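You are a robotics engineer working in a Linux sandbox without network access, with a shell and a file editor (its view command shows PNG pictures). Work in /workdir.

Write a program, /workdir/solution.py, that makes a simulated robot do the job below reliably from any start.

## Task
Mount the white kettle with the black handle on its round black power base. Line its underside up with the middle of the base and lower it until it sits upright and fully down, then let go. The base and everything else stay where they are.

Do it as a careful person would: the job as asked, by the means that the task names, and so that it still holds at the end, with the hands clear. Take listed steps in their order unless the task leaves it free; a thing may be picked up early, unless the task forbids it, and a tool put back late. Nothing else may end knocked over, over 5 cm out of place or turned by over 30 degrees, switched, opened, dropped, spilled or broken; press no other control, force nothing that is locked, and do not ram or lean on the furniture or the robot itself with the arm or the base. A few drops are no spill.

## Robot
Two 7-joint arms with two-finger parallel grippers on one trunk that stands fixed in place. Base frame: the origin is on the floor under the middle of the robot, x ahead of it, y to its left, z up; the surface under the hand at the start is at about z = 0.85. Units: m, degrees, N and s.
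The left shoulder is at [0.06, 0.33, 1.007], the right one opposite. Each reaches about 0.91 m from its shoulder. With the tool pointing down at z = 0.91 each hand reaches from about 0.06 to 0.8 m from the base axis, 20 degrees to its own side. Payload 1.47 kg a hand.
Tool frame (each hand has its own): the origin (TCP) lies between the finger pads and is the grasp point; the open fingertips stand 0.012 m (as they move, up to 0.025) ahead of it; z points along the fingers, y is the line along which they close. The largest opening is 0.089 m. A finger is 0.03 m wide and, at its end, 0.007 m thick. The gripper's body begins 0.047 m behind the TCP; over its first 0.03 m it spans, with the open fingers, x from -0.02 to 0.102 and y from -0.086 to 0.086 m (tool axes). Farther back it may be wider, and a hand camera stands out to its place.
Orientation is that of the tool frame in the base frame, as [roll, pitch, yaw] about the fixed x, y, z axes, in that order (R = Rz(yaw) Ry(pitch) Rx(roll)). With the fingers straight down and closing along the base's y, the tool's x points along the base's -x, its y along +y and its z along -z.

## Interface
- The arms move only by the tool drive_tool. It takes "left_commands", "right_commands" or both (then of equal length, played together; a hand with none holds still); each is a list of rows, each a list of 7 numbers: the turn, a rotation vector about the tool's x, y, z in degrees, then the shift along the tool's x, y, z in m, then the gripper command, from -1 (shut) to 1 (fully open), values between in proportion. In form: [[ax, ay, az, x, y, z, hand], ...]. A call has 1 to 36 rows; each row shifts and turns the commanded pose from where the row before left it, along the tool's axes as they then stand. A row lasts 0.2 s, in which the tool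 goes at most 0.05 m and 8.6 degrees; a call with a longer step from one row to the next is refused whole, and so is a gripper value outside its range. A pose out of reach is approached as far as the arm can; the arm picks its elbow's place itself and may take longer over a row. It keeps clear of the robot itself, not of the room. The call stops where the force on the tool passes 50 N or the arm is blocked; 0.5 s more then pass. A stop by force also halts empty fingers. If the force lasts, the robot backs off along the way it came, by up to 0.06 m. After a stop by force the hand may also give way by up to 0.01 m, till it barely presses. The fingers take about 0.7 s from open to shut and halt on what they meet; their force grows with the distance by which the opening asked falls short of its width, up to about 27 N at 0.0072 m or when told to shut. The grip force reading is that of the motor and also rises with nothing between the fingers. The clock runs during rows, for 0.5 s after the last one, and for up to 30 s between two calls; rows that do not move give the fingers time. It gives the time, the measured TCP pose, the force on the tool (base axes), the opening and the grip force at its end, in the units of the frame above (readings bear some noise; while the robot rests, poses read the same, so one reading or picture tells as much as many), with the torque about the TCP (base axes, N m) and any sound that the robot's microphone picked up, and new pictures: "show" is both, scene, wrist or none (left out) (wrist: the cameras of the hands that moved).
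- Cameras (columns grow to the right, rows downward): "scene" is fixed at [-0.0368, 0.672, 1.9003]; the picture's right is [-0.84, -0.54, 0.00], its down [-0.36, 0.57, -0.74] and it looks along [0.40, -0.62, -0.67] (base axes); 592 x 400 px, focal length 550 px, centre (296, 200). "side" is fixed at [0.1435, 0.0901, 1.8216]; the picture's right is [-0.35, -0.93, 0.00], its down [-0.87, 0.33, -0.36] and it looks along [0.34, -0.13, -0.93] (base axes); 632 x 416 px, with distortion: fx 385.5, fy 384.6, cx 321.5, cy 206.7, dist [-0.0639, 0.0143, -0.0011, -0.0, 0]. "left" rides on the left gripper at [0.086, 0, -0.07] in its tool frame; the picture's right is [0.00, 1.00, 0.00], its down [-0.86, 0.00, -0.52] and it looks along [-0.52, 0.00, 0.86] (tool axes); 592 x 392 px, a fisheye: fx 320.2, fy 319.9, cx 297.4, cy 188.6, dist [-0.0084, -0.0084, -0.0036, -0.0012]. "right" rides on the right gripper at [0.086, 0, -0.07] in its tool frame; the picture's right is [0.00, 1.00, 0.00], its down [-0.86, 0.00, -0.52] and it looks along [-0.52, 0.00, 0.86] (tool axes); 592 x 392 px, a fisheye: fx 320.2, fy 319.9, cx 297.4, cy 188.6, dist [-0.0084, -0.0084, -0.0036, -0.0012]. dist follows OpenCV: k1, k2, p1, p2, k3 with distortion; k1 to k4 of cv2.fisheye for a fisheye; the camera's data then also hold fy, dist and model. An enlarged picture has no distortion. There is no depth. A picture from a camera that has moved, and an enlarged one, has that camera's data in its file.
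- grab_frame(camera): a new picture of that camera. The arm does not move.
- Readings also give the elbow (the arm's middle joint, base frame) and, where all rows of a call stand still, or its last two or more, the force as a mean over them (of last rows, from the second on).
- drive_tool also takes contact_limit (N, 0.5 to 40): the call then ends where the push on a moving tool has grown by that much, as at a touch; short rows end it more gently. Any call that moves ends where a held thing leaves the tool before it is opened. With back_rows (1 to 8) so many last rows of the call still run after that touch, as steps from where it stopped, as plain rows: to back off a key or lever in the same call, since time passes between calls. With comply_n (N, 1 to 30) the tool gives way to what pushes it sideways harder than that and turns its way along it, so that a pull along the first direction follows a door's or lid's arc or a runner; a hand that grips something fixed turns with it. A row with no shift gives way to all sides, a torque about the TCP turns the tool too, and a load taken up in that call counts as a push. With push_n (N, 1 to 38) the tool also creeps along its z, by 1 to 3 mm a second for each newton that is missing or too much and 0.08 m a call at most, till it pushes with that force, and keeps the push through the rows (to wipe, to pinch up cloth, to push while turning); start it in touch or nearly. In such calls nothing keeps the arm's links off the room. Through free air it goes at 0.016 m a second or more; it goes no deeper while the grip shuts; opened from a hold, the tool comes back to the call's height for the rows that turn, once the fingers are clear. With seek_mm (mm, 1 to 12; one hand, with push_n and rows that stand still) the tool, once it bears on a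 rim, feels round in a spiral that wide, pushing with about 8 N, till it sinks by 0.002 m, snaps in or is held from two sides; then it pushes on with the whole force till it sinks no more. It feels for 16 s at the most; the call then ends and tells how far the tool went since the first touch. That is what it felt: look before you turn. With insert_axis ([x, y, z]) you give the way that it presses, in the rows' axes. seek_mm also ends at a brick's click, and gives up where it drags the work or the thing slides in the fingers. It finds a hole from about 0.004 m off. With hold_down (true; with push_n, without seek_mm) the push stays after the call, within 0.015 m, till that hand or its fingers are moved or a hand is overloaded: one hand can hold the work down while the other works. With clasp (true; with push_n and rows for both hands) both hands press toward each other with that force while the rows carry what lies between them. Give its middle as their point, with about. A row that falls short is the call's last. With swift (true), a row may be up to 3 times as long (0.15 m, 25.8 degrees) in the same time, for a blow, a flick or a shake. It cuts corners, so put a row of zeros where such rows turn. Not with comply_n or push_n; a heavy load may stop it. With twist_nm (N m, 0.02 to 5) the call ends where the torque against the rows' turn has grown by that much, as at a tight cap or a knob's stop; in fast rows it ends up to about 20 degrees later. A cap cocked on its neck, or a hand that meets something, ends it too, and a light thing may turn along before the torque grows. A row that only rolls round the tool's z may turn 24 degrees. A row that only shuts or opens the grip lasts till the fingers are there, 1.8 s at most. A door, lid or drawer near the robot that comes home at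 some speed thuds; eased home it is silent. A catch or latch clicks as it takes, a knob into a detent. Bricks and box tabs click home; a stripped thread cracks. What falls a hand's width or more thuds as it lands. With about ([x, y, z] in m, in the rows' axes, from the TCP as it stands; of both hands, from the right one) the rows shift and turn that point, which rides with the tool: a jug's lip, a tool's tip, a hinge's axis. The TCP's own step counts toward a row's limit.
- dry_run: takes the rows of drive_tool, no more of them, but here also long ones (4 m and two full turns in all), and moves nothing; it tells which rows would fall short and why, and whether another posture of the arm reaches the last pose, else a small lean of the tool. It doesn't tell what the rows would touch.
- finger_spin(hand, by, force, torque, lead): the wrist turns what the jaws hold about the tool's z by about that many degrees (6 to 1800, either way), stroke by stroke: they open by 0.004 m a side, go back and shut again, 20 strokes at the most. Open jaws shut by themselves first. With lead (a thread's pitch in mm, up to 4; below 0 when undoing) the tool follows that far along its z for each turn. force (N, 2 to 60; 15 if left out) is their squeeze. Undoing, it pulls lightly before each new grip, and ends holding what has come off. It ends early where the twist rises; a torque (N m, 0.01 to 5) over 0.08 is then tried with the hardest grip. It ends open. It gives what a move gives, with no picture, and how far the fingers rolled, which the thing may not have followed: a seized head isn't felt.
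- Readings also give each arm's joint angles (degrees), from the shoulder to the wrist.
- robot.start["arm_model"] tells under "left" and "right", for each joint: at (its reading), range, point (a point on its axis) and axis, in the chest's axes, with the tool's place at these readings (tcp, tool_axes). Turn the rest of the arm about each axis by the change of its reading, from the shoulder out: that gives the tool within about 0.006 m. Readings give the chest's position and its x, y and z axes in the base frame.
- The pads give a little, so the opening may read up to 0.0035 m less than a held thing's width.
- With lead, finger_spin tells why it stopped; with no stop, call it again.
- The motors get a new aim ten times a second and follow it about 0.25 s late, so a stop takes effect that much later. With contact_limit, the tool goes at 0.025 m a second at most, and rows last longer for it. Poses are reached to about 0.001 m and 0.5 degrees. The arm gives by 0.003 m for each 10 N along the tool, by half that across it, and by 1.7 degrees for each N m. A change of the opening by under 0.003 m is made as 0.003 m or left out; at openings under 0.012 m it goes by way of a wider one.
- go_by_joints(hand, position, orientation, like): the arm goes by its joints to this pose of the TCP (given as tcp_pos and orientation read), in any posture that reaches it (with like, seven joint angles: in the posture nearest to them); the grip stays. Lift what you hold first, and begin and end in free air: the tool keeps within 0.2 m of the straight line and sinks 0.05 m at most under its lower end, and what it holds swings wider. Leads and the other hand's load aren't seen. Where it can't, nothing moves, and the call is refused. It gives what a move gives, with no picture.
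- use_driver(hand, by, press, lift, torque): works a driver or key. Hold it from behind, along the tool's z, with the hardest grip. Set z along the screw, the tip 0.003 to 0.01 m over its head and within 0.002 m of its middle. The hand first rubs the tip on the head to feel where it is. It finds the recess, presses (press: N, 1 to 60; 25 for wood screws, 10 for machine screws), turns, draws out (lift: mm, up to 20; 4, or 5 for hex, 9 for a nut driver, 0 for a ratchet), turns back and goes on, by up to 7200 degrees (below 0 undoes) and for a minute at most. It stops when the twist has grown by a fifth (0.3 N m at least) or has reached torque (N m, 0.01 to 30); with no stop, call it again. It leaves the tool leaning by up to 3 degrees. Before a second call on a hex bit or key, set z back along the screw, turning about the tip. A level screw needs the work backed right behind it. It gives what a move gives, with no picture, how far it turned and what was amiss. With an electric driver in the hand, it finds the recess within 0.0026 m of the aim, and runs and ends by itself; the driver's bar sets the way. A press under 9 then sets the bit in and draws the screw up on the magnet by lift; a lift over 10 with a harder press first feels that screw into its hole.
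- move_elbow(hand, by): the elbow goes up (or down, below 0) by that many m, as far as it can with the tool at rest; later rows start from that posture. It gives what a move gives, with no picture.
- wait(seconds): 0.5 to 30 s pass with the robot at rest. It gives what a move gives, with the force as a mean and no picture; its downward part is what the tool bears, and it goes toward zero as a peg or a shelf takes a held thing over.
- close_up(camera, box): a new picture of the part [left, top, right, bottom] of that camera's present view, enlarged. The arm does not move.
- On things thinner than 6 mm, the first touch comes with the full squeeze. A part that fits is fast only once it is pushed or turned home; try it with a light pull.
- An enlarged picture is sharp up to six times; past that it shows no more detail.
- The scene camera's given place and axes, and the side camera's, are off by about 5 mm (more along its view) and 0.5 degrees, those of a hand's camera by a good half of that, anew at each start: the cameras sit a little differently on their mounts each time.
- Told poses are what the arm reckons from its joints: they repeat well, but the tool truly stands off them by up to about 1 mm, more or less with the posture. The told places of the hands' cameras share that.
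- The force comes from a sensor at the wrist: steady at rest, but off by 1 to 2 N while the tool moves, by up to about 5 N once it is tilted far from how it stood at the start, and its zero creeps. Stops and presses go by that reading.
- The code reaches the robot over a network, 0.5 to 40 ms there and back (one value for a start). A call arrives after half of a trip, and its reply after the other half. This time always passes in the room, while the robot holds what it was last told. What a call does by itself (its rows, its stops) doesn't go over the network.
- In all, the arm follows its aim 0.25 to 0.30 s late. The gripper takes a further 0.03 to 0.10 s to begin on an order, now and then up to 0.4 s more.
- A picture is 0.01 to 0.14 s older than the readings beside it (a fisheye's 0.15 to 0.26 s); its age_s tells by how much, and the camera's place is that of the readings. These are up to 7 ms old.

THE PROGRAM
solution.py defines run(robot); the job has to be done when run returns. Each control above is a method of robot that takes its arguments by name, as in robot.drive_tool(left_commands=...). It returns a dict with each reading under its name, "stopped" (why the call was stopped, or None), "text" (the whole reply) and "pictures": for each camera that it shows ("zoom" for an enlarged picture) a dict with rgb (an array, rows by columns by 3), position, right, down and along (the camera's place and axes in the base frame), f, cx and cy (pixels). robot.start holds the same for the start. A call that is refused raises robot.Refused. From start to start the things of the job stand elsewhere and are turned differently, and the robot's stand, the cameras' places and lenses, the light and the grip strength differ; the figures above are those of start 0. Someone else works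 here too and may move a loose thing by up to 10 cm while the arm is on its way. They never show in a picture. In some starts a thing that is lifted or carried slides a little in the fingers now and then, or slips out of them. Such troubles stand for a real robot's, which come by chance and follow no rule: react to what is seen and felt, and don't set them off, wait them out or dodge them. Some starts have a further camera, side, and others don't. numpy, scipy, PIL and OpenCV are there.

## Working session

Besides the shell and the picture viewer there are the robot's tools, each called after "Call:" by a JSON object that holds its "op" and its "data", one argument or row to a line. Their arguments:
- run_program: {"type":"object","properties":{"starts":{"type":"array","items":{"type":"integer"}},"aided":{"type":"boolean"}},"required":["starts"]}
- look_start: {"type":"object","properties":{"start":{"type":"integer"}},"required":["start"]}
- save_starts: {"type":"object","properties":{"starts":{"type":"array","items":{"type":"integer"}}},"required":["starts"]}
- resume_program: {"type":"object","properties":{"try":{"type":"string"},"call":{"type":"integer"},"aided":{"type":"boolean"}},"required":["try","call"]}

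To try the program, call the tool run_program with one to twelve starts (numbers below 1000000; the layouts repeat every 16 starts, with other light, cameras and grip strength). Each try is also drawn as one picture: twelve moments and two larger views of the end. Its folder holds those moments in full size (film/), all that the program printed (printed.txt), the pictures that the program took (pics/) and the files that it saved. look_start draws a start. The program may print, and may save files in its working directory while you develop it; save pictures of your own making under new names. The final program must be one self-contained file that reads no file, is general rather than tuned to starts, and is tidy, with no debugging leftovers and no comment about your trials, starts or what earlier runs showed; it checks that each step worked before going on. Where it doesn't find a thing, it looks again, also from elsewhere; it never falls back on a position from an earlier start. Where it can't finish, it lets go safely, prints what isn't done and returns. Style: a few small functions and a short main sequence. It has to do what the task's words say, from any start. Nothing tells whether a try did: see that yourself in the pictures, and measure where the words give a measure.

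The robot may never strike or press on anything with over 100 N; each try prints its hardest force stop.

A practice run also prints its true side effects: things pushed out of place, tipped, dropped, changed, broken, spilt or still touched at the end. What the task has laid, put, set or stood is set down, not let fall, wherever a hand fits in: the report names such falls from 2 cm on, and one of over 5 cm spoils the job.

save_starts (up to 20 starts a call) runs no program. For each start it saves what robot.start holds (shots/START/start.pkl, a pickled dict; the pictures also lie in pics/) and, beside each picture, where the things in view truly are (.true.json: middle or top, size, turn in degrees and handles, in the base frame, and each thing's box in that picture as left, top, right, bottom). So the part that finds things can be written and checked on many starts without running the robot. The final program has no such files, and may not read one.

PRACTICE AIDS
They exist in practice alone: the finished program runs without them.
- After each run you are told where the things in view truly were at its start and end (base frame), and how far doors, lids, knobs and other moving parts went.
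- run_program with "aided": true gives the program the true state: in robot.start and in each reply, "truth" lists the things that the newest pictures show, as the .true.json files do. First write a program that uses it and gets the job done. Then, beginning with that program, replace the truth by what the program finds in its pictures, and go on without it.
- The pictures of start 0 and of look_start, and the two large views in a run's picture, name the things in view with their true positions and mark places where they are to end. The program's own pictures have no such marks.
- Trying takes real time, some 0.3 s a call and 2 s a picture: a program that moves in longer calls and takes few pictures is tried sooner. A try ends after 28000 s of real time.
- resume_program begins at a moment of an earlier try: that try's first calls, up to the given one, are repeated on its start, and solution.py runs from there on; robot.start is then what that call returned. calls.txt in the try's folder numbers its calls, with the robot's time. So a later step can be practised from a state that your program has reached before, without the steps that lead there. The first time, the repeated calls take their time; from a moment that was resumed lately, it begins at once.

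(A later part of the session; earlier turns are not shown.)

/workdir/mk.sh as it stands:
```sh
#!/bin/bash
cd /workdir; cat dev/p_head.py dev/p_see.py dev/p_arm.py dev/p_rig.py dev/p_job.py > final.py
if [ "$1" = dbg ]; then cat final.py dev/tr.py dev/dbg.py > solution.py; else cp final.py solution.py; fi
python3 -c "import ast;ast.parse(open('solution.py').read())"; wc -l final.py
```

Call:
{"op": "run_program", "data": {
  "starts": [103,104,105,106,107,108,109,110,111,112,113,114]
}}

```text
start 103: the simulator could not run this start; take another

start 104: the program ran to its end; ended at 273 s after 163 calls; force stops 0; side effects: none; picture: runs/027_start104/film.png
truly, at the start (base frame, m): kettle middle [0.268, 0.08, 0.948], turned 5.0 degrees; kettle base top [0.773, 0.048, 0.867], turned -110.0 degrees; kettle lid middle [0.24, 0.078, 1.049], turned to -0.0 degrees (shut 0.0, open 82.0); measuring jug middle [0.498, -0.115, 0.922], turned -90.0 degrees; rice bowl middle [0.515, 0.365, 0.884], turned -90.0 degrees; kettle switch middle [0.301, -0.014, 0.872], turned to -0.0 degrees (shut 0.0, open 14.0); saucer middle [0.565, 0.217, 0.86], turned -90.0 degrees; electric pot heat dial middle [0.593, -0.28, 0.902], turned to 210.0 degrees (shut 210.0, open 0.0); kitchen scale tare button middle [0.675, 0.271, 0.869], slid to -0.0 (shut 0.0, open 0.002); electric pot lid middle [0.723, -0.28, 1.065], turned -90.0 degrees; teaspoon middle [0.485, 0.605, 0.857], turned -68.0 degrees; ramekin middle [0.648, 0.525, 0.901], turned -90.0 degrees; electric pot middle [0.723, -0.28, 0.945], turned -90.0 degrees; kitchen scale middle [0.765, 0.32, 0.859], turned -94.0 degrees
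truly, at the end (base frame, m): kettle middle [0.747, 0.032, 0.964], turned -145.0 degrees; kettle base top [0.773, 0.048, 0.867], turned -110.0 degrees
truly, parts that move: kettle lid turns from 0 (shut) to 82 (open) degrees: -0 at the start, -0 to -0 on the way, -0 at the end; kettle switch turns from 0 (shut) to 14 (open) degrees: -0 at the start, -0 to -0 on the way, 0 at the end; electric pot heat dial turns from 210 (shut) to 0 (open) degrees: 210 at the start, 210 to 210 on the way, 210 at the end; kitchen scale tare button slides from 0 (shut) to 2 (open) mm: -0 at the start, -0 to -0 on the way, -0 at the end
Attempt 1: the kettle is not seen in the hand.
The kettle sits on its base.

start 105: the program ran to its end; ended at 252 s after 147 calls; force stops 0; side effects: none; picture: runs/027_start105/film.png
truly, at the start (base frame, m): kettle middle [0.338, 0.158, 0.948], turned 77.0 degrees; kettle base top [0.846, 0.139, 0.867], turned 179.0 degrees; kettle lid middle [0.331, 0.13, 1.049], turned to -0.0 degrees (shut 0.0, open 82.0); kettle switch middle [0.437, 0.16, 0.872], turned to -0.0 degrees (shut 0.0, open 14.0); electric pot heat dial middle [0.643, -0.28, 0.902], turned to 210.0 degrees (shut 210.0, open 0.0); measuring jug middle [0.548, -0.115, 0.922], turned -90.0 degrees; rice bowl middle [0.565, 0.365, 0.884], turned -90.0 degrees; saucer middle [0.615, 0.217, 0.86], turned -90.0 degrees; electric pot lid middle [0.773, -0.28, 1.065], turned -90.0 degrees; electric pot middle [0.773, -0.28, 0.945], turned -90.0 degrees; kitchen scale tare button middle [0.725, 0.271, 0.869], slid to -0.0 (shut 0.0, open 0.002); teaspoon middle [0.535, 0.605, 0.857], turned -68.0 degrees
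truly, at the end (base frame, m): kettle middle [0.841, 0.112, 0.964], turned -98.0 degrees; kettle base top [0.846, 0.139, 0.867], turned 179.0 degrees
truly, parts that move: kettle lid turns from 0 (shut) to 82 (open) degrees: -0 at the start, -0 to -0 on the way, -0 at the end; kettle switch turns from 0 (shut) to 14 (open) degrees: -0 at the start, -0 to -0 on the way, 0 at the end; electric pot heat dial turns from 210 (shut) to 0 (open) degrees: 210 at the start, 210 to 210 on the way, 210 at the end; kitchen scale tare button slides from 0 (shut) to 2 (open) mm: -0 at the start, -0 to -0 on the way, -0 at the end
Attempt 1: the way to the base is blocked.
The kettle sits on its base.

start 106: the program ran to its end; ended at 135 s after 87 calls; force stops 0; side effects: none; picture: runs/027_start106/film.png
truly, at the start (base frame, m): kettle middle [0.323, 0.092, 0.948], turned 60.0 degrees; kettle base top [0.82, 0.011, 0.868], turned -151.0 degrees; kettle lid middle [0.308, 0.068, 1.049], turned to -0.0 degrees (shut 0.0, open 82.0); measuring jug middle [0.548, -0.215, 0.922], turned -90.0 degrees; kettle switch middle [0.418, 0.065, 0.872], turned to -0.0 degrees (shut 0.0, open 14.0); rice bowl middle [0.565, 0.265, 0.884], turned -90.0 degrees; saucer middle [0.615, 0.117, 0.86], turned -90.0 degrees; electric pot heat dial middle [0.643, -0.38, 0.902], turned to 210.0 degrees (shut 210.0, open 0.0)
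truly, at the end (base frame, m): kettle middle [0.8, 0.041, 0.964], turned 120.0 degrees; kettle base top [0.82, 0.011, 0.867], turned -151.0 degrees
truly, parts that move: kettle lid turns from 0 (shut) to 82 (open) degrees: -0 at the start, -0 to -0 on the way, -0 at the end; kettle switch turns from 0 (shut) to 14 (open) degrees: -0 at the start, -0 to -0 on the way, 0 at the end; electric pot heat dial turns from 210 (shut) to 0 (open) degrees: 210 at the start, 210 to 210 on the way, 210 at the end; kitchen scale tare button slides from 0 (shut) to 2 (open) mm: -0 at the start, -0 to -0 on the way, -0 at the end
The kettle sits on its base.

start 107: the program ran to its end; ended at 173 s after 133 calls; force stops 0; side effects: none; picture: runs/027_start107/film.png
truly, at the start (base frame, m): kettle middle [0.408, 0.135, 0.948], turned -54.0 degrees; kettle base top [0.9, 0.081, 0.867], turned -164.0 degrees; kettle lid middle [0.392, 0.158, 1.049], turned to -0.0 degrees (shut 0.0, open 82.0); electric pot heat dial middle [0.693, -0.28, 0.902], turned to 210.0 degrees (shut 210.0, open 0.0); kettle switch middle [0.344, 0.058, 0.872], turned to -0.0 degrees (shut 0.0, open 14.0); electric pot lid middle [0.823, -0.28, 1.065], turned -90.0 degrees; measuring jug middle [0.598, -0.115, 0.922], turned -90.0 degrees; electric pot middle [0.823, -0.28, 0.945], turned -90.0 degrees; rice bowl middle [0.615, 0.365, 0.884], turned -90.0 degrees; saucer middle [0.665, 0.217, 0.86], turned -90.0 degrees
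truly, at the end (base frame, m): kettle middle [0.891, 0.048, 0.965], turned -108.0 degrees
truly, parts that move: kettle lid turns from 0 (shut) to 82 (open) degrees: -0 at the start, -0 to -0 on the way, -0 at the end; electric pot heat dial turns from 210 (shut) to 0 (open) degrees: 210 at the start, 210 to 210 on the way, 210 at the end; kettle switch turns from 0 (shut) to 14 (open) degrees: -0 at the start, -0 to -0 on the way, 0 at the end; kitchen scale tare button slides from 0 (shut) to 2 (open) mm: -0 at the start, -0 to -0 on the way, -0 at the end
The kettle sits on its base.

start 108: the program ran to its end; ended at 172 s after 133 calls; force stops 0; side effects: none; picture: runs/027_start108/film.png
truly, at the start (base frame, m): kettle middle [0.318, 0.116, 0.948], turned -83.0 degrees; kettle base top [0.81, 0.02, 0.867], turned -154.0 degrees; kettle lid middle [0.315, 0.144, 1.049], turned to -0.0 degrees (shut 0.0, open 82.0); electric pot lid middle [0.723, -0.33, 1.065], turned -90.0 degrees; electric pot heat dial middle [0.593, -0.33, 0.902], turned to 210.0 degrees (shut 210.0, open 0.0); electric pot middle [0.723, -0.33, 0.945], turned -90.0 degrees; measuring jug middle [0.498, -0.165, 0.922], turned -90.0 degrees; kettle switch middle [0.226, 0.08, 0.872], turned to 0.0 degrees (shut 0.0, open 14.0); rice bowl middle [0.515, 0.315, 0.884], turned -90.0 degrees; saucer middle [0.565, 0.167, 0.86], turned -90.0 degrees; kitchen scale tare button middle [0.675, 0.221, 0.869], slid to -0.0 (shut 0.0, open 0.002); electric pot plug middle [0.888, -0.13, 0.965], turned -90.0 degrees; electric pot cord middle [0.847, -0.167, 0.872]
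truly, at the end (base frame, m): kettle middle [0.79, -0.003, 0.964], turned -122.0 degrees; electric pot lid middle [0.723, -0.33, 1.065], turned -90.0 degrees
truly, parts that move: kettle lid turns from 0 (shut) to 82 (open) degrees: -0 at the start, -0 to -0 on the way, -0 at the end; electric pot heat dial turns from 210 (shut) to 0 (open) degrees: 210 at the start, 210 to 210 on the way, 210 at the end; kettle switch turns from 0 (shut) to 14 (open) degrees: 0 at the start, 0 to 0 on the way, 0 at the end; kitchen scale tare button slides from 0 (shut) to 2 (open) mm: -0 at the start, -0 to -0 on the way, -0 at the end
The kettle sits on its base.

start 109: the program ran to its end; ended at 149 s after 98 calls; force stops 0; side effects: none; picture: runs/027_start109/film.png
truly, at the start (base frame, m): kettle middle [0.28, 0.128, 0.948], turned 35.0 degrees; kettle base top [0.69, 0.078, 0.867], turned -90.0 degrees; kettle lid middle [0.257, 0.112, 1.049], turned to -0.0 degrees (shut 0.0, open 82.0); measuring jug middle [0.498, -0.115, 0.922], turned -90.0 degrees; rice bowl middle [0.515, 0.365, 0.884], turned -90.0 degrees; kettle switch middle [0.355, 0.063, 0.872], turned to -0.0 degrees (shut 0.0, open 14.0); saucer middle [0.565, 0.217, 0.86], turned -90.0 degrees; electric pot heat dial middle [0.593, -0.28, 0.902], turned to 210.0 degrees (shut 210.0, open 0.0); kitchen scale tare button middle [0.675, 0.271, 0.869], slid to -0.0 (shut 0.0, open 0.002); electric pot lid middle [0.723, -0.28, 1.065], turned -90.0 degrees; teaspoon middle [0.485, 0.605, 0.857], turned -68.0 degrees; ramekin middle [0.648, 0.525, 0.901], turned -90.0 degrees
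truly, at the end (base frame, m): kettle middle [0.699, 0.049, 0.964], turned -73.0 degrees; kettle base top [0.69, 0.078, 0.867], turned -90.0 degrees
truly, parts that move: kettle lid turns from 0 (shut) to 82 (open) degrees: -0 at the start, -0 to -0 on the way, -0 at the end; kettle switch turns from 0 (shut) to 14 (open) degrees: -0 at the start, -0 to -0 on the way, 0 at the end; electric pot heat dial turns from 210 (shut) to 0 (open) degrees: 210 at the start, 210 to 210 on the way, 210 at the end; kitchen scale tare button slides from 0 (shut) to 2 (open) mm: -0 at the start, -0 to -0 on the way, -0 at the end
The kettle sits on its base.

start 110: the program ran to its end; ended at 186 s after 145 calls; force stops 0; side effects: none; picture: runs/027_start110/film.png
truly, at the start (base frame, m): kettle middle [0.33, 0.005, 0.948], turned -18.0 degrees; kettle base top [0.859, -0.003, 0.867], turned -158.0 degrees; kettle lid middle [0.303, 0.014, 1.049], turned to -0.0 degrees (shut 0.0, open 82.0); kettle switch middle [0.323, -0.094, 0.872], turned to -0.0 degrees (shut 0.0, open 14.0); measuring jug middle [0.548, -0.165, 0.922], turned -90.0 degrees; saucer middle [0.615, 0.167, 0.86], turned -90.0 degrees; rice bowl middle [0.565, 0.315, 0.884], turned -90.0 degrees; electric pot heat dial middle [0.643, -0.33, 0.902], turned to 210.0 degrees (shut 210.0, open 0.0); kitchen scale tare button middle [0.725, 0.221, 0.869], slid to -0.0 (shut 0.0, open 0.002)
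truly, at the end (base frame, m): kettle middle [0.839, 0.02, 0.964], turned 118.0 degrees; kettle base top [0.86, -0.007, 0.867], turned -152.0 degrees
truly, parts that move: kettle lid turns from 0 (shut) to 82 (open) degrees: -0 at the start, -0 to -0 on the way, -0 at the end; kettle switch turns from 0 (shut) to 14 (open) degrees: -0 at the start, -0 to -0 on the way, 0 at the end; electric pot heat dial turns from 210 (shut) to 0 (open) degrees: 210 at the start, 210 to 210 on the way, 210 at the end; kitchen scale tare button slides from 0 (shut) to 2 (open) mm: -0 at the start, -0 to -0 on the way, -0 at the end
The kettle sits on its base.

start 111: the program ran to its end; ended at 222 s after 138 calls; force stops 0; side effects: none; picture: runs/027_start111/film.png
truly, at the start (base frame, m): kettle middle [0.447, 0.084, 0.948], turned 0.0 degrees; kettle base top [0.844, 0.04, 0.867], turned -1.0 degrees; kettle lid middle [0.419, 0.084, 1.049], turned to -0.0 degrees (shut 0.0, open 82.0); kettle switch middle [0.472, -0.013, 0.872], turned to -0.0 degrees (shut 0.0, open 14.0); measuring jug middle [0.598, -0.165, 0.922], turned -90.0 degrees; rice bowl middle [0.615, 0.315, 0.884], turned -90.0 degrees; saucer middle [0.665, 0.167, 0.86], turned -90.0 degrees
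truly, at the end (base frame, m): kettle middle [0.85, 0.006, 0.964], turned -88.0 degrees; kettle base top [0.844, 0.04, 0.867], turned -1.0 degrees
truly, parts that move: kettle lid turns from 0 (shut) to 82 (open) degrees: -0 at the start, -0 to -0 on the way, -0 at the end; kettle switch turns from 0 (shut) to 14 (open) degrees: -0 at the start, -0 to -0 on the way, 0 at the end; kitchen scale tare button slides from 0 (shut) to 2 (open) mm: -0 at the start, -0 to -0 on the way, -0 at the end; electric pot heat dial turns from 210 (shut) to 0 (open) degrees: 210 at the start, 210 to 210 on the way, 210 at the end
Attempt 1: the handle is not between the fingers.
The kettle sits on its base.

start 112: the program ran to its end; ended at 136 s after 86 calls; force stops 0; side effects: none; picture: runs/027_start112/film.png
truly, at the start (base frame, m): kettle middle [0.343, -0.019, 0.948], turned 58.0 degrees; kettle base top [0.808, 0.049, 0.867], turned -166.0 degrees; kettle lid middle [0.327, -0.043, 1.049], turned to -0.0 degrees (shut 0.0, open 82.0); measuring jug middle [0.548, -0.215, 0.922], turned -90.0 degrees; kettle switch middle [0.437, -0.05, 0.872], turned to -0.0 degrees (shut 0.0, open 14.0); electric pot heat dial middle [0.643, -0.38, 0.902], turned to 210.0 degrees (shut 210.0, open 0.0); rice bowl middle [0.565, 0.265, 0.884], turned -90.0 degrees; saucer middle [0.615, 0.117, 0.86], turned -90.0 degrees; electric pot lid middle [0.773, -0.38, 1.065], turned -90.0 degrees; electric pot middle [0.773, -0.38, 0.945], turned -90.0 degrees
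truly, at the end (base frame, m): kettle middle [0.788, 0.079, 0.964], turned 118.0 degrees; kettle base top [0.808, 0.049, 0.867], turned -166.0 degrees
truly, parts that move: kettle lid turns from 0 (shut) to 82 (open) degrees: -0 at the start, -0 to -0 on the way, -0 at the end; kettle switch turns from 0 (shut) to 14 (open) degrees: -0 at the start, -0 to -0 on the way, 0 at the end; electric pot heat dial turns from 210 (shut) to 0 (open) degrees: 210 at the start, 210 to 210 on the way, 210 at the end; kitchen scale tare button slides from 0 (shut) to 2 (open) mm: -0 at the start, -0 to -0 on the way, -0 at the end
The kettle sits on its base.

start 113: the program ran to its end; ended at 149 s after 95 calls; force stops 0; side effects: none; picture: runs/027_start113/film.png
truly, at the start (base frame, m): kettle middle [0.3, 0.052, 0.948], turned -94.0 degrees; kettle base top [0.74, 0.028, 0.867], turned -90.0 degrees; kettle lid middle [0.302, 0.079, 1.049], turned to -0.0 degrees (shut 0.0, open 82.0); measuring jug middle [0.548, -0.165, 0.922], turned -90.0 degrees; kettle switch middle [0.202, 0.034, 0.872], turned to -0.0 degrees (shut 0.0, open 14.0); rice bowl middle [0.565, 0.315, 0.884], turned -90.0 degrees; saucer middle [0.615, 0.167, 0.86], turned -90.0 degrees; electric pot heat dial middle [0.643, -0.33, 0.902], turned to 210.0 degrees (shut 210.0, open 0.0); kitchen scale tare button middle [0.725, 0.221, 0.869], slid to -0.0 (shut 0.0, open 0.002)
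truly, at the end (base frame, m): kettle middle [0.715, 0.046, 0.964], turned 141.0 degrees; kettle base top [0.74, 0.028, 0.867], turned -90.0 degrees
truly, parts that move: kettle lid turns from 0 (shut) to 82 (open) degrees: -0 at the start, -0 to -0 on the way, -0 at the end; kettle switch turns from 0 (shut) to 14 (open) degrees: -0 at the start, -0 to -0 on the way, 0 at the end; electric pot heat dial turns from 210 (shut) to 0 (open) degrees: 210 at the start, 210 to 210 on the way, 210 at the end; kitchen scale tare button slides from 0 (shut) to 2 (open) mm: -0 at the start, -0 to -0 on the way, -0 at the end
The kettle sits on its base.

start 114: the program ran to its end; ended at 123 s after 81 calls; force stops 0; side effects: none; picture: runs/027_start114/film.png
truly, at the start (base frame, m): kettle middle [0.42, 0.103, 0.948], turned -88.0 degrees; kettle base top [0.74, 0.028, 0.867], turned -90.0 degrees; kettle lid middle [0.42, 0.131, 1.049], turned to -0.0 degrees (shut 0.0, open 82.0); kettle switch middle [0.325, 0.076, 0.872], turned to -0.0 degrees (shut 0.0, open 14.0); measuring jug middle [0.548, -0.165, 0.922], turned -90.0 degrees; rice bowl middle [0.565, 0.315, 0.884], turned -90.0 degrees; saucer middle [0.615, 0.167, 0.86], turned -90.0 degrees; kitchen scale tare button middle [0.725, 0.221, 0.869], slid to -0.0 (shut 0.0, open 0.002); electric pot heat dial middle [0.643, -0.33, 0.902], turned to 210.0 degrees (shut 210.0, open 0.0)
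truly, at the end (base frame, m): kettle middle [0.711, 0.026, 0.964], turned -173.0 degrees; kettle base top [0.74, 0.028, 0.867], turned -90.0 degrees
truly, parts that move: kettle lid turns from 0 (shut) to 82 (open) degrees: -0 at the start, -0 to -0 on the way, -0 at the end; kettle switch turns from 0 (shut) to 14 (open) degrees: -0 at the start, -0 to -0 on the way, 0 at the end; kitchen scale tare button slides from 0 (shut) to 2 (open) mm: -0 at the start, -0 to -0 on the way, -0 at the end; electric pot heat dial turns from 210 (shut) to 0 (open) degrees: 210 at the start, 210 to 210 on the way, 210 at the end
The kettle sits on its base.
```

```bash
cd /workdir && cat dev/tr.py | head -30; python3 - <<'E'
import numpy as np
D={104:(.747,.032,-145,.773,.048),105:(.841,.112,-98,.846,.139),106:(.8,.041,120,.82,.011),107:(.891,.048,-108,.9,.081),108:(.79,-.003,-122,.81,.02),109:(.699,.049,-73,.69,.078),110:(.839,.02,118,.86,-.007),111:(.85,.006,-88,.844,.04),112:(.788,.079,118,.808,.049),113:(.715,.046,141,.74,.028),114:(.711,.026,-173,.74,.028)}
for k,(x,y,a,bx,by) in D.items():
    a=np.radians(a); d=np.array([x-.031*np.cos(a)-bx,y-.031*np.sin(a)-by])*1000; print(k,d.round(),round(np.hypot(*d),1))
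E
ls runs/027_start104; cut -c1-170 runs/027_start104/calls.txt | sed -n 20,90p
```

```text
LOCAL={('kettle','centre'):[.028,0,.098],('kettle','handles'):[.1215,0,.113],('kettle lid','centre'):[-.0002,.0005,.199],('kettle lid','handles'):[-.0164,0,.222],('kettle lid','pivot'):[.0581,0,.199],('kettle switch','pivot'):[.0327,-.0626,.022],('kettle switch','centre'):[.0521,-.0965,.022]}
def true_kettle(truth):
    T={t['name']:t for t in truth}
    pts=[(np.add(v,[.0031,0,0]),np.ravel(T[n][k])[:3]) for (n,k),v in LOCAL.items() if k in T.get(n,{})]
    if 'kettle' not in T or 'centre' not in T['kettle']: return None
    k=T['kettle']
    if k['tilt']==0 and k['foot_top_z'][0] in (.85,.866) or len(pts)<3:
        if k['tilt']>1: return None
        R=frame(turn=np.radians(k['yaw'])*UP)[:3,:3]; a,b=map(np.array,zip(*pts)); return frame((b-a@R.T).mean(0),np.radians(k['yaw'])*UP)
    a,b=map(np.array,zip(*pts)); R=Rotation.align_vectors(b-b.mean(0),a-a.mean(0))[0]
    return frame(b.mean(0)-R.apply(a.mean(0)),R.as_rotvec())
def true_base(truth):
    b=next((t for t in truth if t['name']=='kettle base'),None)
    return b and frame([*(b.get('top') or b['centre'])[:2],.85])
104 [-1.  2.] 1.9
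105 [-1.  4.] 3.8
106 [-4.  3.] 5.5
107 [ 1. -4.] 3.6
108 [-4.  3.] 4.9
109 [-0.  1.] 0.6
110 [-6. -0.] 6.5
111 [ 5. -3.] 5.8
112 [-5.  3.] 6.0
113 [-1. -2.] 1.8
114 [2. 2.] 2.5
calls.txt
film
film.png
pics
printed.txt
solution.py
20 43.6 s drive_tool
21 44.6 s wait
22 44.7 s grab_frame
23 48.9 s drive_tool
24 50.0 s wait
25 50.0 s grab_frame
26 54.5 s drive_tool
27 55.6 s wait
28 55.6 s grab_frame
29 59.4 s drive_tool
30 61.6 s drive_tool
31 63.4 s drive_tool
32 64.4 s wait
33 64.4 s grab_frame
34 64.5 s close_up
35 66.8 s drive_tool
36 67.6 s drive_tool
37 68.6 s wait
38 68.7 s grab_frame
39 68.7 s close_up
40 69.3 s close_up
41 74.4 s drive_tool
42 75.3 s drive_tool
43 76.3 s wait
44 76.4 s grab_frame
45 76.4 s close_up
46 77.0 s close_up
47 84.4 s drive_tool
48 85.4 s drive_tool
49 86.4 s wait
50 86.5 s grab_frame
51 86.5 s close_up
52 87.0 s close_up
53 95.0 s drive_tool
54 95.9 s drive_tool
55 97.0 s wait
56 97.0 s grab_frame
57 97.0 s close_up
58 105.9 s drive_tool
59 110.4 s drive_tool
60 113.0 s drive_tool
61 115.0 s drive_tool
62 116.2 s drive_tool
63 118.0 s drive_tool
64 119.3 s drive_tool
65 122.1 s drive_tool
66 125.1 s drive_tool
67 126.6 s drive_tool
68 129.3 s go_by_joints
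69 135.4 s go_by_joints
70 136.4 s wait
71 136.4 s grab_frame
72 137.5 s wait
73 137.5 s grab_frame
74 144.1 s go_by_joints
75 150.7 s go_by_joints
76 151.7 s wait
77 151.7 s grab_frame
78 152.8 s wait
79 152.8 s grab_frame
80 153.1 s close_up
81 153.2 s close_up
82 155.0 s close_up
83 155.2 s close_up
84 164.1 s go_by_joints
85 165.9 s drive_tool
86 166.9 s wait
87 166.9 s grab_frame
88 171.1 s drive_tool
89 172.1 s wait
90 172.2 s grab_frame
```

View /workdir/runs/027_start104/film.png

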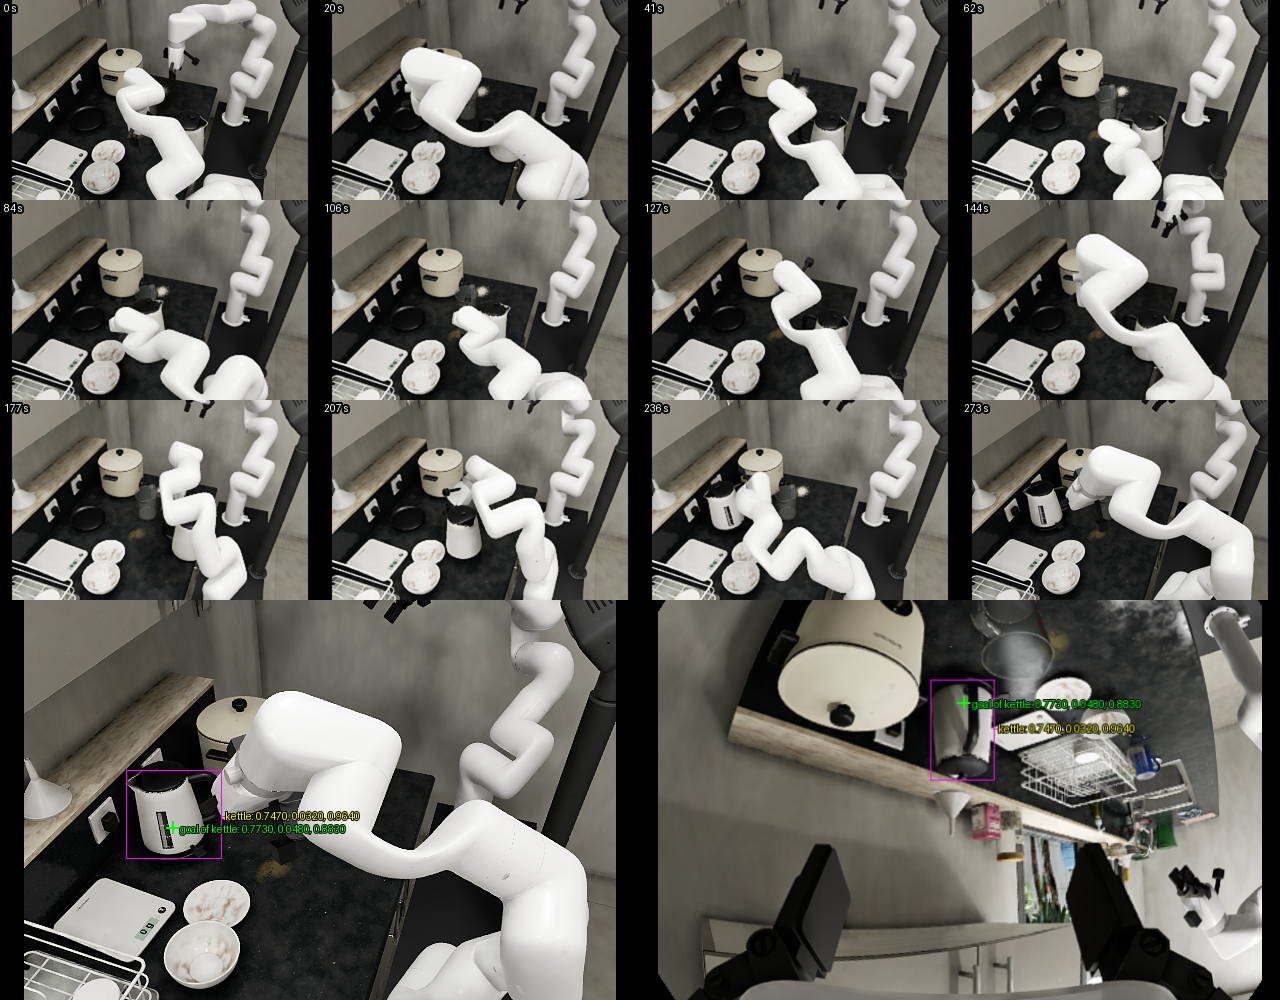

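```bash
cd /workdir && cat > dev/sheet.py <<'E'
import sys,glob,os
from PIL import Image,ImageDraw
d,a,b=sys.argv[1],int(sys.argv[2]),int(sys.argv[3]); pat=sys.argv[4] if len(sys.argv)>4 else ''
fs=[f for f in sorted(glob.glob(f'runs/{d}/pics/*.png')) if a<=int(os.path.basename(f)[:3])<=b and pat in os.path.basename(f)]
W,H=400,280; n=4
im=Image.new('RGB',(W*n,H*((len(fs)+n-1)//n)))
for i,f in enumerate(fs):
    p=Image.open(f).convert('RGB'); p.thumbnail((W,H)); ImageDraw.Draw(p).text((3,3),os.path.basename(f),fill=(255,255,0)); im.paste(p,(W*(i%n),H*(i//n)))
im.save(sys.argv[5] if len(sys.argv)>5 else 'v/a.png'); print(len(fs))
E
ls runs/027_start104/pics/*.png | xargs -n1 basename | tr '\n' ' '; python3 dev/sheet.py 027_start104 38 72
```

```text
000_left.png 000_right.png 000_scene.png 000_side.png 007_left.png 009_right.png 015_left.png 017_right.png 018_zoom.png 019_zoom.png 020_zoom.png 021_zoom.png 027_left.png 031_left.png 035_left.png 041_right.png 042_zoom.png 047_right.png 048_zoom.png 049_zoom.png 054_right.png 055_zoom.png 056_zoom.png 061_right.png 062_zoom.png 063_zoom.png 068_right.png 069_zoom.png 088_left.png 090_right.png 096_left.png 098_right.png 099_zoom.png 100_zoom.png 101_zoom.png 102_zoom.png 107_left.png 110_left.png 114_left.png 120_right.png 121_zoom.png 125_right.png 126_zoom.png 127_zoom.png 132_right.png 133_zoom.png 134_zoom.png 138_right.png 139_zoom.png 140_zoom.png 145_right.png 146_zoom.png 147_zoom.png 152_right.png 153_zoom.png 154_zoom.png 158_right.png 159_zoom.png 164_right.png 165_zoom.png 169_right.png 170_zoom.png 177_right.png 178_zoom.png 187_left.png 188_zoom.png 190_right.png 191_zoom.png 13
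```

View /workdir/v/a.png

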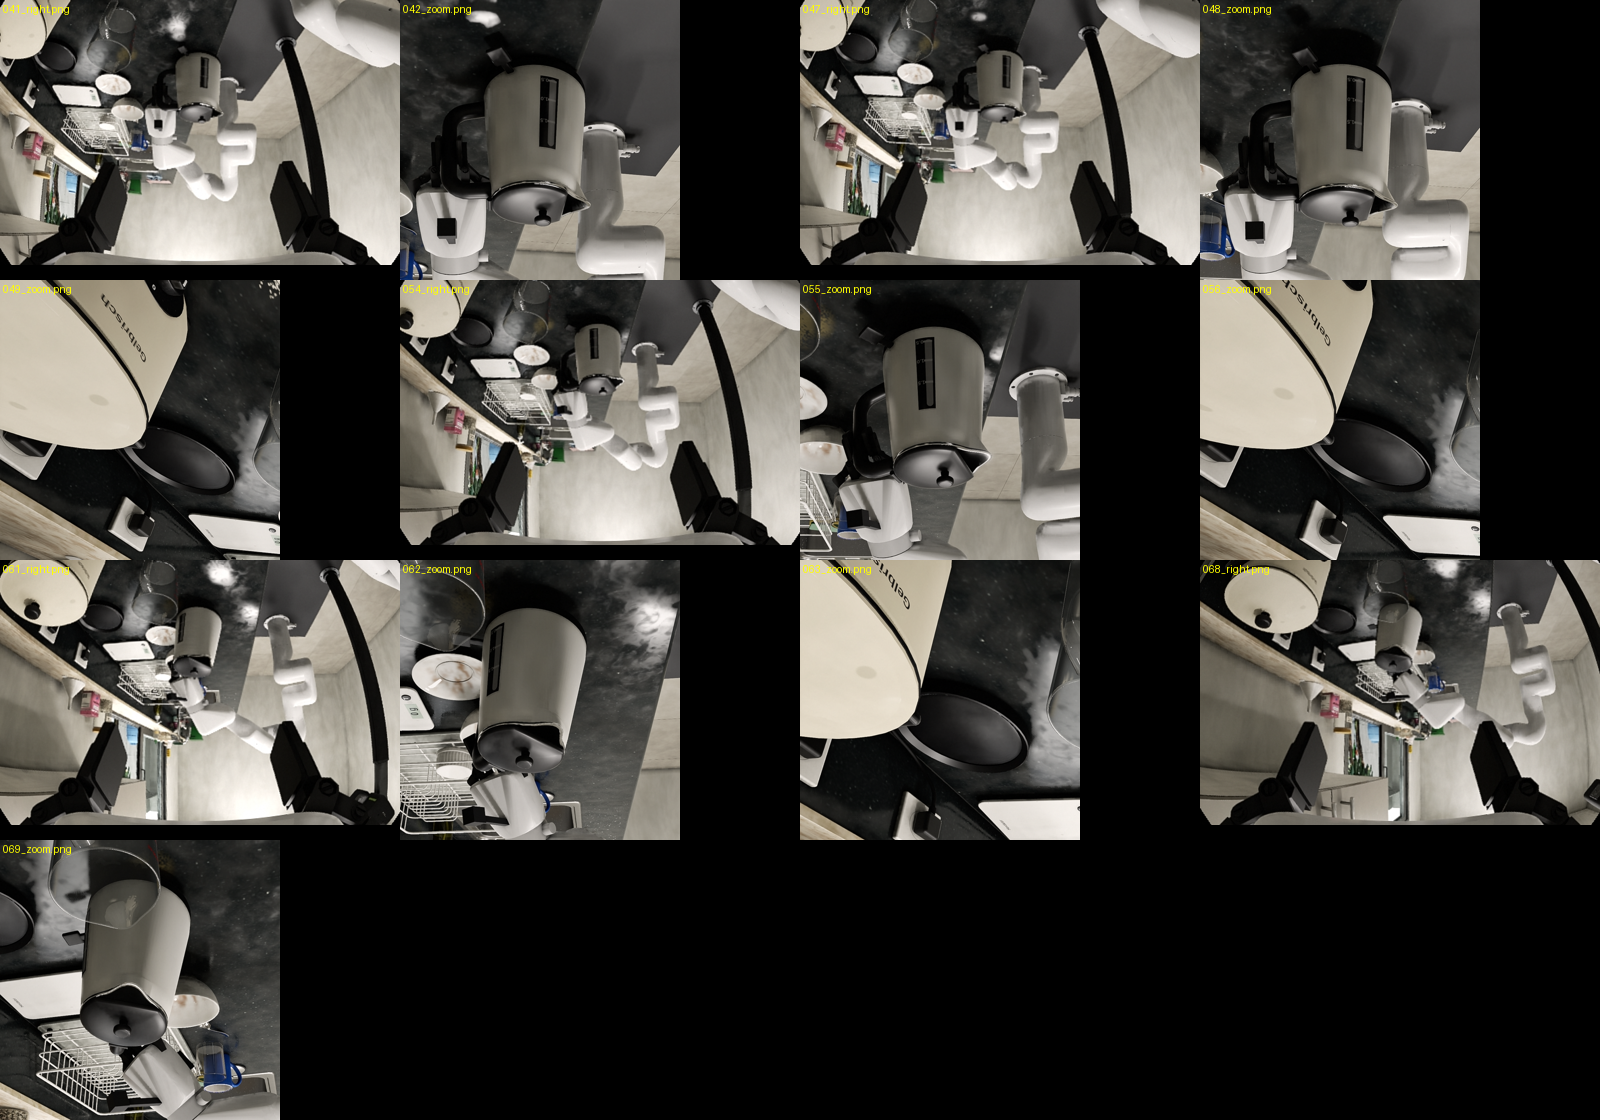

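```bash
cd /workdir && cp final.py dev/final_027.py && ./mk.sh dbg
```

```text
852 final.py
```

Call:
{"op": "run_program", "data": {
  "starts": [104,105,111],
  "aided": true
}}

```text
start 104: the program ran to its end; ended at 195 s after 124 calls; force stops 0; side effects: none; picture: runs/028_start104/film.png
truly, at the start (base frame, m): kettle middle [0.268, 0.08, 0.948], turned 5.0 degrees; kettle base top [0.773, 0.048, 0.867], turned -110.0 degrees; kettle lid middle [0.24, 0.078, 1.049], turned to -0.0 degrees (shut 0.0, open 82.0); measuring jug middle [0.498, -0.115, 0.922], turned -90.0 degrees; rice bowl middle [0.515, 0.365, 0.884], turned -90.0 degrees; kettle switch middle [0.301, -0.014, 0.872], turned to -0.0 degrees (shut 0.0, open 14.0); saucer middle [0.565, 0.217, 0.86], turned -90.0 degrees; electric pot heat dial middle [0.593, -0.28, 0.902], turned to 210.0 degrees (shut 210.0, open 0.0); kitchen scale tare button middle [0.675, 0.271, 0.869], slid to -0.0 (shut 0.0, open 0.002); electric pot lid middle [0.723, -0.28, 1.065], turned -90.0 degrees; teaspoon middle [0.485, 0.605, 0.857], turned -68.0 degrees; ramekin middle [0.648, 0.525, 0.901], turned -90.0 degrees; electric pot middle [0.723, -0.28, 0.945], turned -90.0 degrees; kitchen scale middle [0.765, 0.32, 0.859], turned -94.0 degrees
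truly, at the end (base frame, m): kettle middle [0.758, 0.075, 0.964], turned 120.0 degrees; kettle base top [0.773, 0.048, 0.867], turned -110.0 degrees
truly, parts that move: kettle lid turns from 0 (shut) to 82 (open) degrees: -0 at the start, -0 to -0 on the way, -0 at the end; kettle switch turns from 0 (shut) to 14 (open) degrees: -0 at the start, -0 to -0 on the way, 0 at the end; electric pot heat dial turns from 210 (shut) to 0 (open) degrees: 210 at the start, 210 to 210 on the way, 210 at the end; kitchen scale tare button slides from 0 (shut) to 2 (open) mm: -0 at the start, -0 to -0 on the way, -0 at the end
survey e[ 9 -1  0] 0.8 0 [5, 7] 3 cord -45
 ! approach the kettle has been moved K-B [-494  -37    0] tilt 0.0 yaw 0 -14
Attempt 1: the kettle has been moved.
survey e[ 7 -2  0] 0.6 -1 [5, 7] 3 cord None
approach left side -1.0 dip 45 cost 1.68 e[ 4 -3  0] 0.3 0 65
   ha 123 e[ 7  2 -5] 0.4 -1 K-B [-483  -35   32] tilt 2.0 yaw 0 F [ 0  0 -9] 24 est 480
carry 1.6/116 0.8/113 0.3/126 0.1/118 0.1/118 0.0/119 0.0/119
   re 89 e[ 6 -8  0] 0.7 1 K-B [-2 -2 16] tilt 0.0 yaw 119 F [ 0  0 -6] 23 est 4
   re 95 e[ 7 -8  0] 0.8 0 K-B [ 0  0 16] tilt 0.4 yaw 119 F [ 0  0 -6] 23 est 2
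inspect None 0.8 [120, 99] [1, 2] K-B [ 1  1 16] tilt 0.0 yaw 120
The kettle sits on its base.
time 194.6

start 105: the program ran to its end; ended at 191 s after 122 calls; force stops 0; side effects: none; picture: runs/028_start105/film.png
truly, at the start (base frame, m): kettle middle [0.338, 0.158, 0.948], turned 77.0 degrees; kettle base top [0.846, 0.139, 0.867], turned 179.0 degrees; kettle lid middle [0.331, 0.13, 1.049], turned to -0.0 degrees (shut 0.0, open 82.0); kettle switch middle [0.437, 0.16, 0.872], turned to -0.0 degrees (shut 0.0, open 14.0); electric pot heat dial middle [0.643, -0.28, 0.902], turned to 210.0 degrees (shut 210.0, open 0.0); measuring jug middle [0.548, -0.115, 0.922], turned -90.0 degrees; rice bowl middle [0.565, 0.365, 0.884], turned -90.0 degrees; saucer middle [0.615, 0.217, 0.86], turned -90.0 degrees; electric pot lid middle [0.773, -0.28, 1.065], turned -90.0 degrees; electric pot middle [0.773, -0.28, 0.945], turned -90.0 degrees; kitchen scale tare button middle [0.725, 0.271, 0.869], slid to -0.0 (shut 0.0, open 0.002); teaspoon middle [0.535, 0.605, 0.857], turned -68.0 degrees
truly, at the end (base frame, m): kettle middle [0.841, 0.113, 0.964], turned -99.0 degrees; kettle base top [0.849, 0.143, 0.867], turned -175.0 degrees
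truly, parts that move: kettle lid turns from 0 (shut) to 82 (open) degrees: -0 at the start, -0 to -0 on the way, -0 at the end; kettle switch turns from 0 (shut) to 14 (open) degrees: -0 at the start, -0 to -0 on the way, 0 at the end; electric pot heat dial turns from 210 (shut) to 0 (open) degrees: 210 at the start, 210 to 210 on the way, 210 at the end; kitchen scale tare button slides from 0 (shut) to 2 (open) mm: -0 at the start, -0 to -0 on the way, -0 at the end
survey e[-2 -3  0] 0.2 0 [5, 4] 3 cord None
 ! approach the kettle has been moved K-B [-488   65    0] tilt 0.0 yaw 78 -13
Attempt 1: the kettle has been moved.
survey e[-1 -3  0] 0.2 -0 [4, 5] 3 cord None
approach left side 1.0 dip 45 cost 1.75 e[-1 -1  0] 0.2 0 79
carry 1.1/-148 0.8/-96 0.3/-95 0.2/-95 0.2/-94 0.1/-100 0.0/-99 0.0/-99
   re 48 e[5 1 1] 1.4 0 K-B [-3 -2 16] tilt 0.0 yaw -97 F [ 0  0 -4] 23 est 2
inspect None 0.4 [131, 91] [5, 2] K-B [-3  0 16] tilt 0.0 yaw -99
The kettle sits on its base.
time 190.6

start 111: the program ran to its end; ended at 160 s after 112 calls; force stops 0; side effects: none; picture: runs/028_start111/film.png
truly, at the start (base frame, m): kettle middle [0.447, 0.084, 0.948], turned 0.0 degrees; kettle base top [0.844, 0.04, 0.867], turned -1.0 degrees; kettle lid middle [0.419, 0.084, 1.049], turned to -0.0 degrees (shut 0.0, open 82.0); kettle switch middle [0.472, -0.013, 0.872], turned to -0.0 degrees (shut 0.0, open 14.0); measuring jug middle [0.598, -0.165, 0.922], turned -90.0 degrees; rice bowl middle [0.615, 0.315, 0.884], turned -90.0 degrees; saucer middle [0.665, 0.167, 0.86], turned -90.0 degrees
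truly, at the end (base frame, m): kettle middle [0.845, 0.008, 0.964], turned -97.0 degrees; kettle base top [0.844, 0.04, 0.867], turned -1.0 degrees
truly, parts that move: kettle lid turns from 0 (shut) to 82 (open) degrees: -0 at the start, -0 to -0 on the way, -0 at the end; kettle switch turns from 0 (shut) to 14 (open) degrees: -0 at the start, -0 to -0 on the way, 0 at the end; kitchen scale tare button slides from 0 (shut) to 2 (open) mm: -0 at the start, -0 to -0 on the way, -0 at the end; electric pot heat dial turns from 210 (shut) to 0 (open) degrees: 210 at the start, 210 to 210 on the way, 210 at the end
survey e[0 4 0] 0.0 0 [2, 7] 3 cord None
approach right side 1.0 dip 45 cost 0.49 e[1 0 0] 0.1 -0 79
   ha 106 e[-3  9  6] 0.3 0 K-B [-405   46   18] tilt 6.2 yaw -0 F [ 0  0 -9] 28 est 413
   ha 116 e[-6  7  5] 0.4 -0 K-B [-297   68   31] tilt 1.9 yaw -10 F [ 0  0 -9] 28 est 312
carry 0.2/-88 0.2/-88 0.2/-94 0.2/-92 0.1/-98 0.0/-99 0.0/-99
   re 92 e[-5  2 -2] 1.5 -0 K-B [ 5 -7 18] tilt 1.5 yaw -97 F [-1  1 -8] 29 est 7
   re 110 e[-5  4  0] 1.0 -0 K-B [-2  3 16] tilt 0.0 yaw -96 F [-1  1 -6] 28 est 8
   re 115 e[-6  4  0] 0.8 0 K-B [ 2  0 16] tilt 0.0 yaw -96 F [-1  1 -6] 28 est 4
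   re 109 e[-5  4  0] 0.9 -0 K-B [ 4 -1 16] tilt 0.0 yaw -96 F [ 0  0 -6] 28 est 0
inspect None 0.6 [132, 107] [1, 7] K-B [ 5 -1 16] tilt 0.0 yaw -97
The kettle sits on its base.
time 159.9
```

```bash
cd /workdir && python3 dev/sheet.py 027_start105 20 80 '' v/a.png; python3 dev/sheet.py 027_start111 20 70 '' v/b.png; sed -n 20,62p runs/027_start105/calls.txt | tr '\n' ';'; echo; sed -n 20,62p runs/027_start111/calls.txt | tr '\n' ';'
```

```text
19
17
20 45.0 s drive_tool;21 46.0 s wait;22 46.0 s grab_frame;23 50.1 s drive_tool;24 51.1 s wait;25 51.2 s grab_frame;26 55.3 s drive_tool;27 56.3 s wait;28 56.3 s grab_frame;29 60.2 s drive_tool;30 62.4 s drive_tool;31 63.9 s drive_tool;32 64.9 s wait;33 65.0 s grab_frame;34 65.0 s close_up;35 67.2 s drive_tool;36 68.0 s drive_tool;37 69.0 s wait;38 69.0 s grab_frame;39 69.0 s close_up;40 69.5 s close_up;41 77.8 s drive_tool;42 79.7 s drive_tool;43 83.2 s drive_tool;44 85.5 s drive_tool;45 91.8 s go_by_joints;46 97.3 s go_by_joints;47 98.3 s wait;48 98.3 s grab_frame;49 99.4 s wait;50 99.4 s grab_frame;51 105.0 s go_by_joints;52 111.0 s go_by_joints;53 112.1 s wait;54 112.1 s grab_frame;55 113.1 s wait;56 113.1 s grab_frame;57 113.4 s close_up;58 113.4 s close_up;59 116.0 s close_up;60 116.3 s close_up;61 130.9 s go_by_joints;62 132.8 s drive_tool;
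20 39.9 s drive_tool;21 41.0 s wait;22 41.0 s grab_frame;23 45.3 s drive_tool;24 46.4 s wait;25 46.4 s grab_frame;26 50.7 s drive_tool;27 51.8 s wait;28 51.8 s grab_frame;29 55.9 s drive_tool;30 58.1 s drive_tool;31 59.3 s drive_tool;32 60.3 s wait;33 60.3 s grab_frame;34 60.4 s close_up;35 63.1 s drive_tool;36 63.9 s drive_tool;37 65.0 s wait;38 65.0 s grab_frame;39 65.0 s close_up;40 65.7 s close_up;41 68.2 s drive_tool;42 69.0 s drive_tool;43 70.0 s wait;44 70.0 s grab_frame;45 70.1 s close_up;46 70.6 s close_up;47 73.0 s drive_tool;48 73.9 s drive_tool;49 74.9 s wait;50 74.9 s grab_frame;51 75.0 s close_up;52 75.5 s close_up;53 78.8 s drive_tool;54 79.6 s drive_tool;55 80.6 s wait;56 80.7 s grab_frame;57 82.9 s drive_tool;58 86.3 s drive_tool;59 87.8 s drive_tool;60 90.3 s go_by_joints;61 96.4 s go_by_joints;62 97.4 s wait;
```

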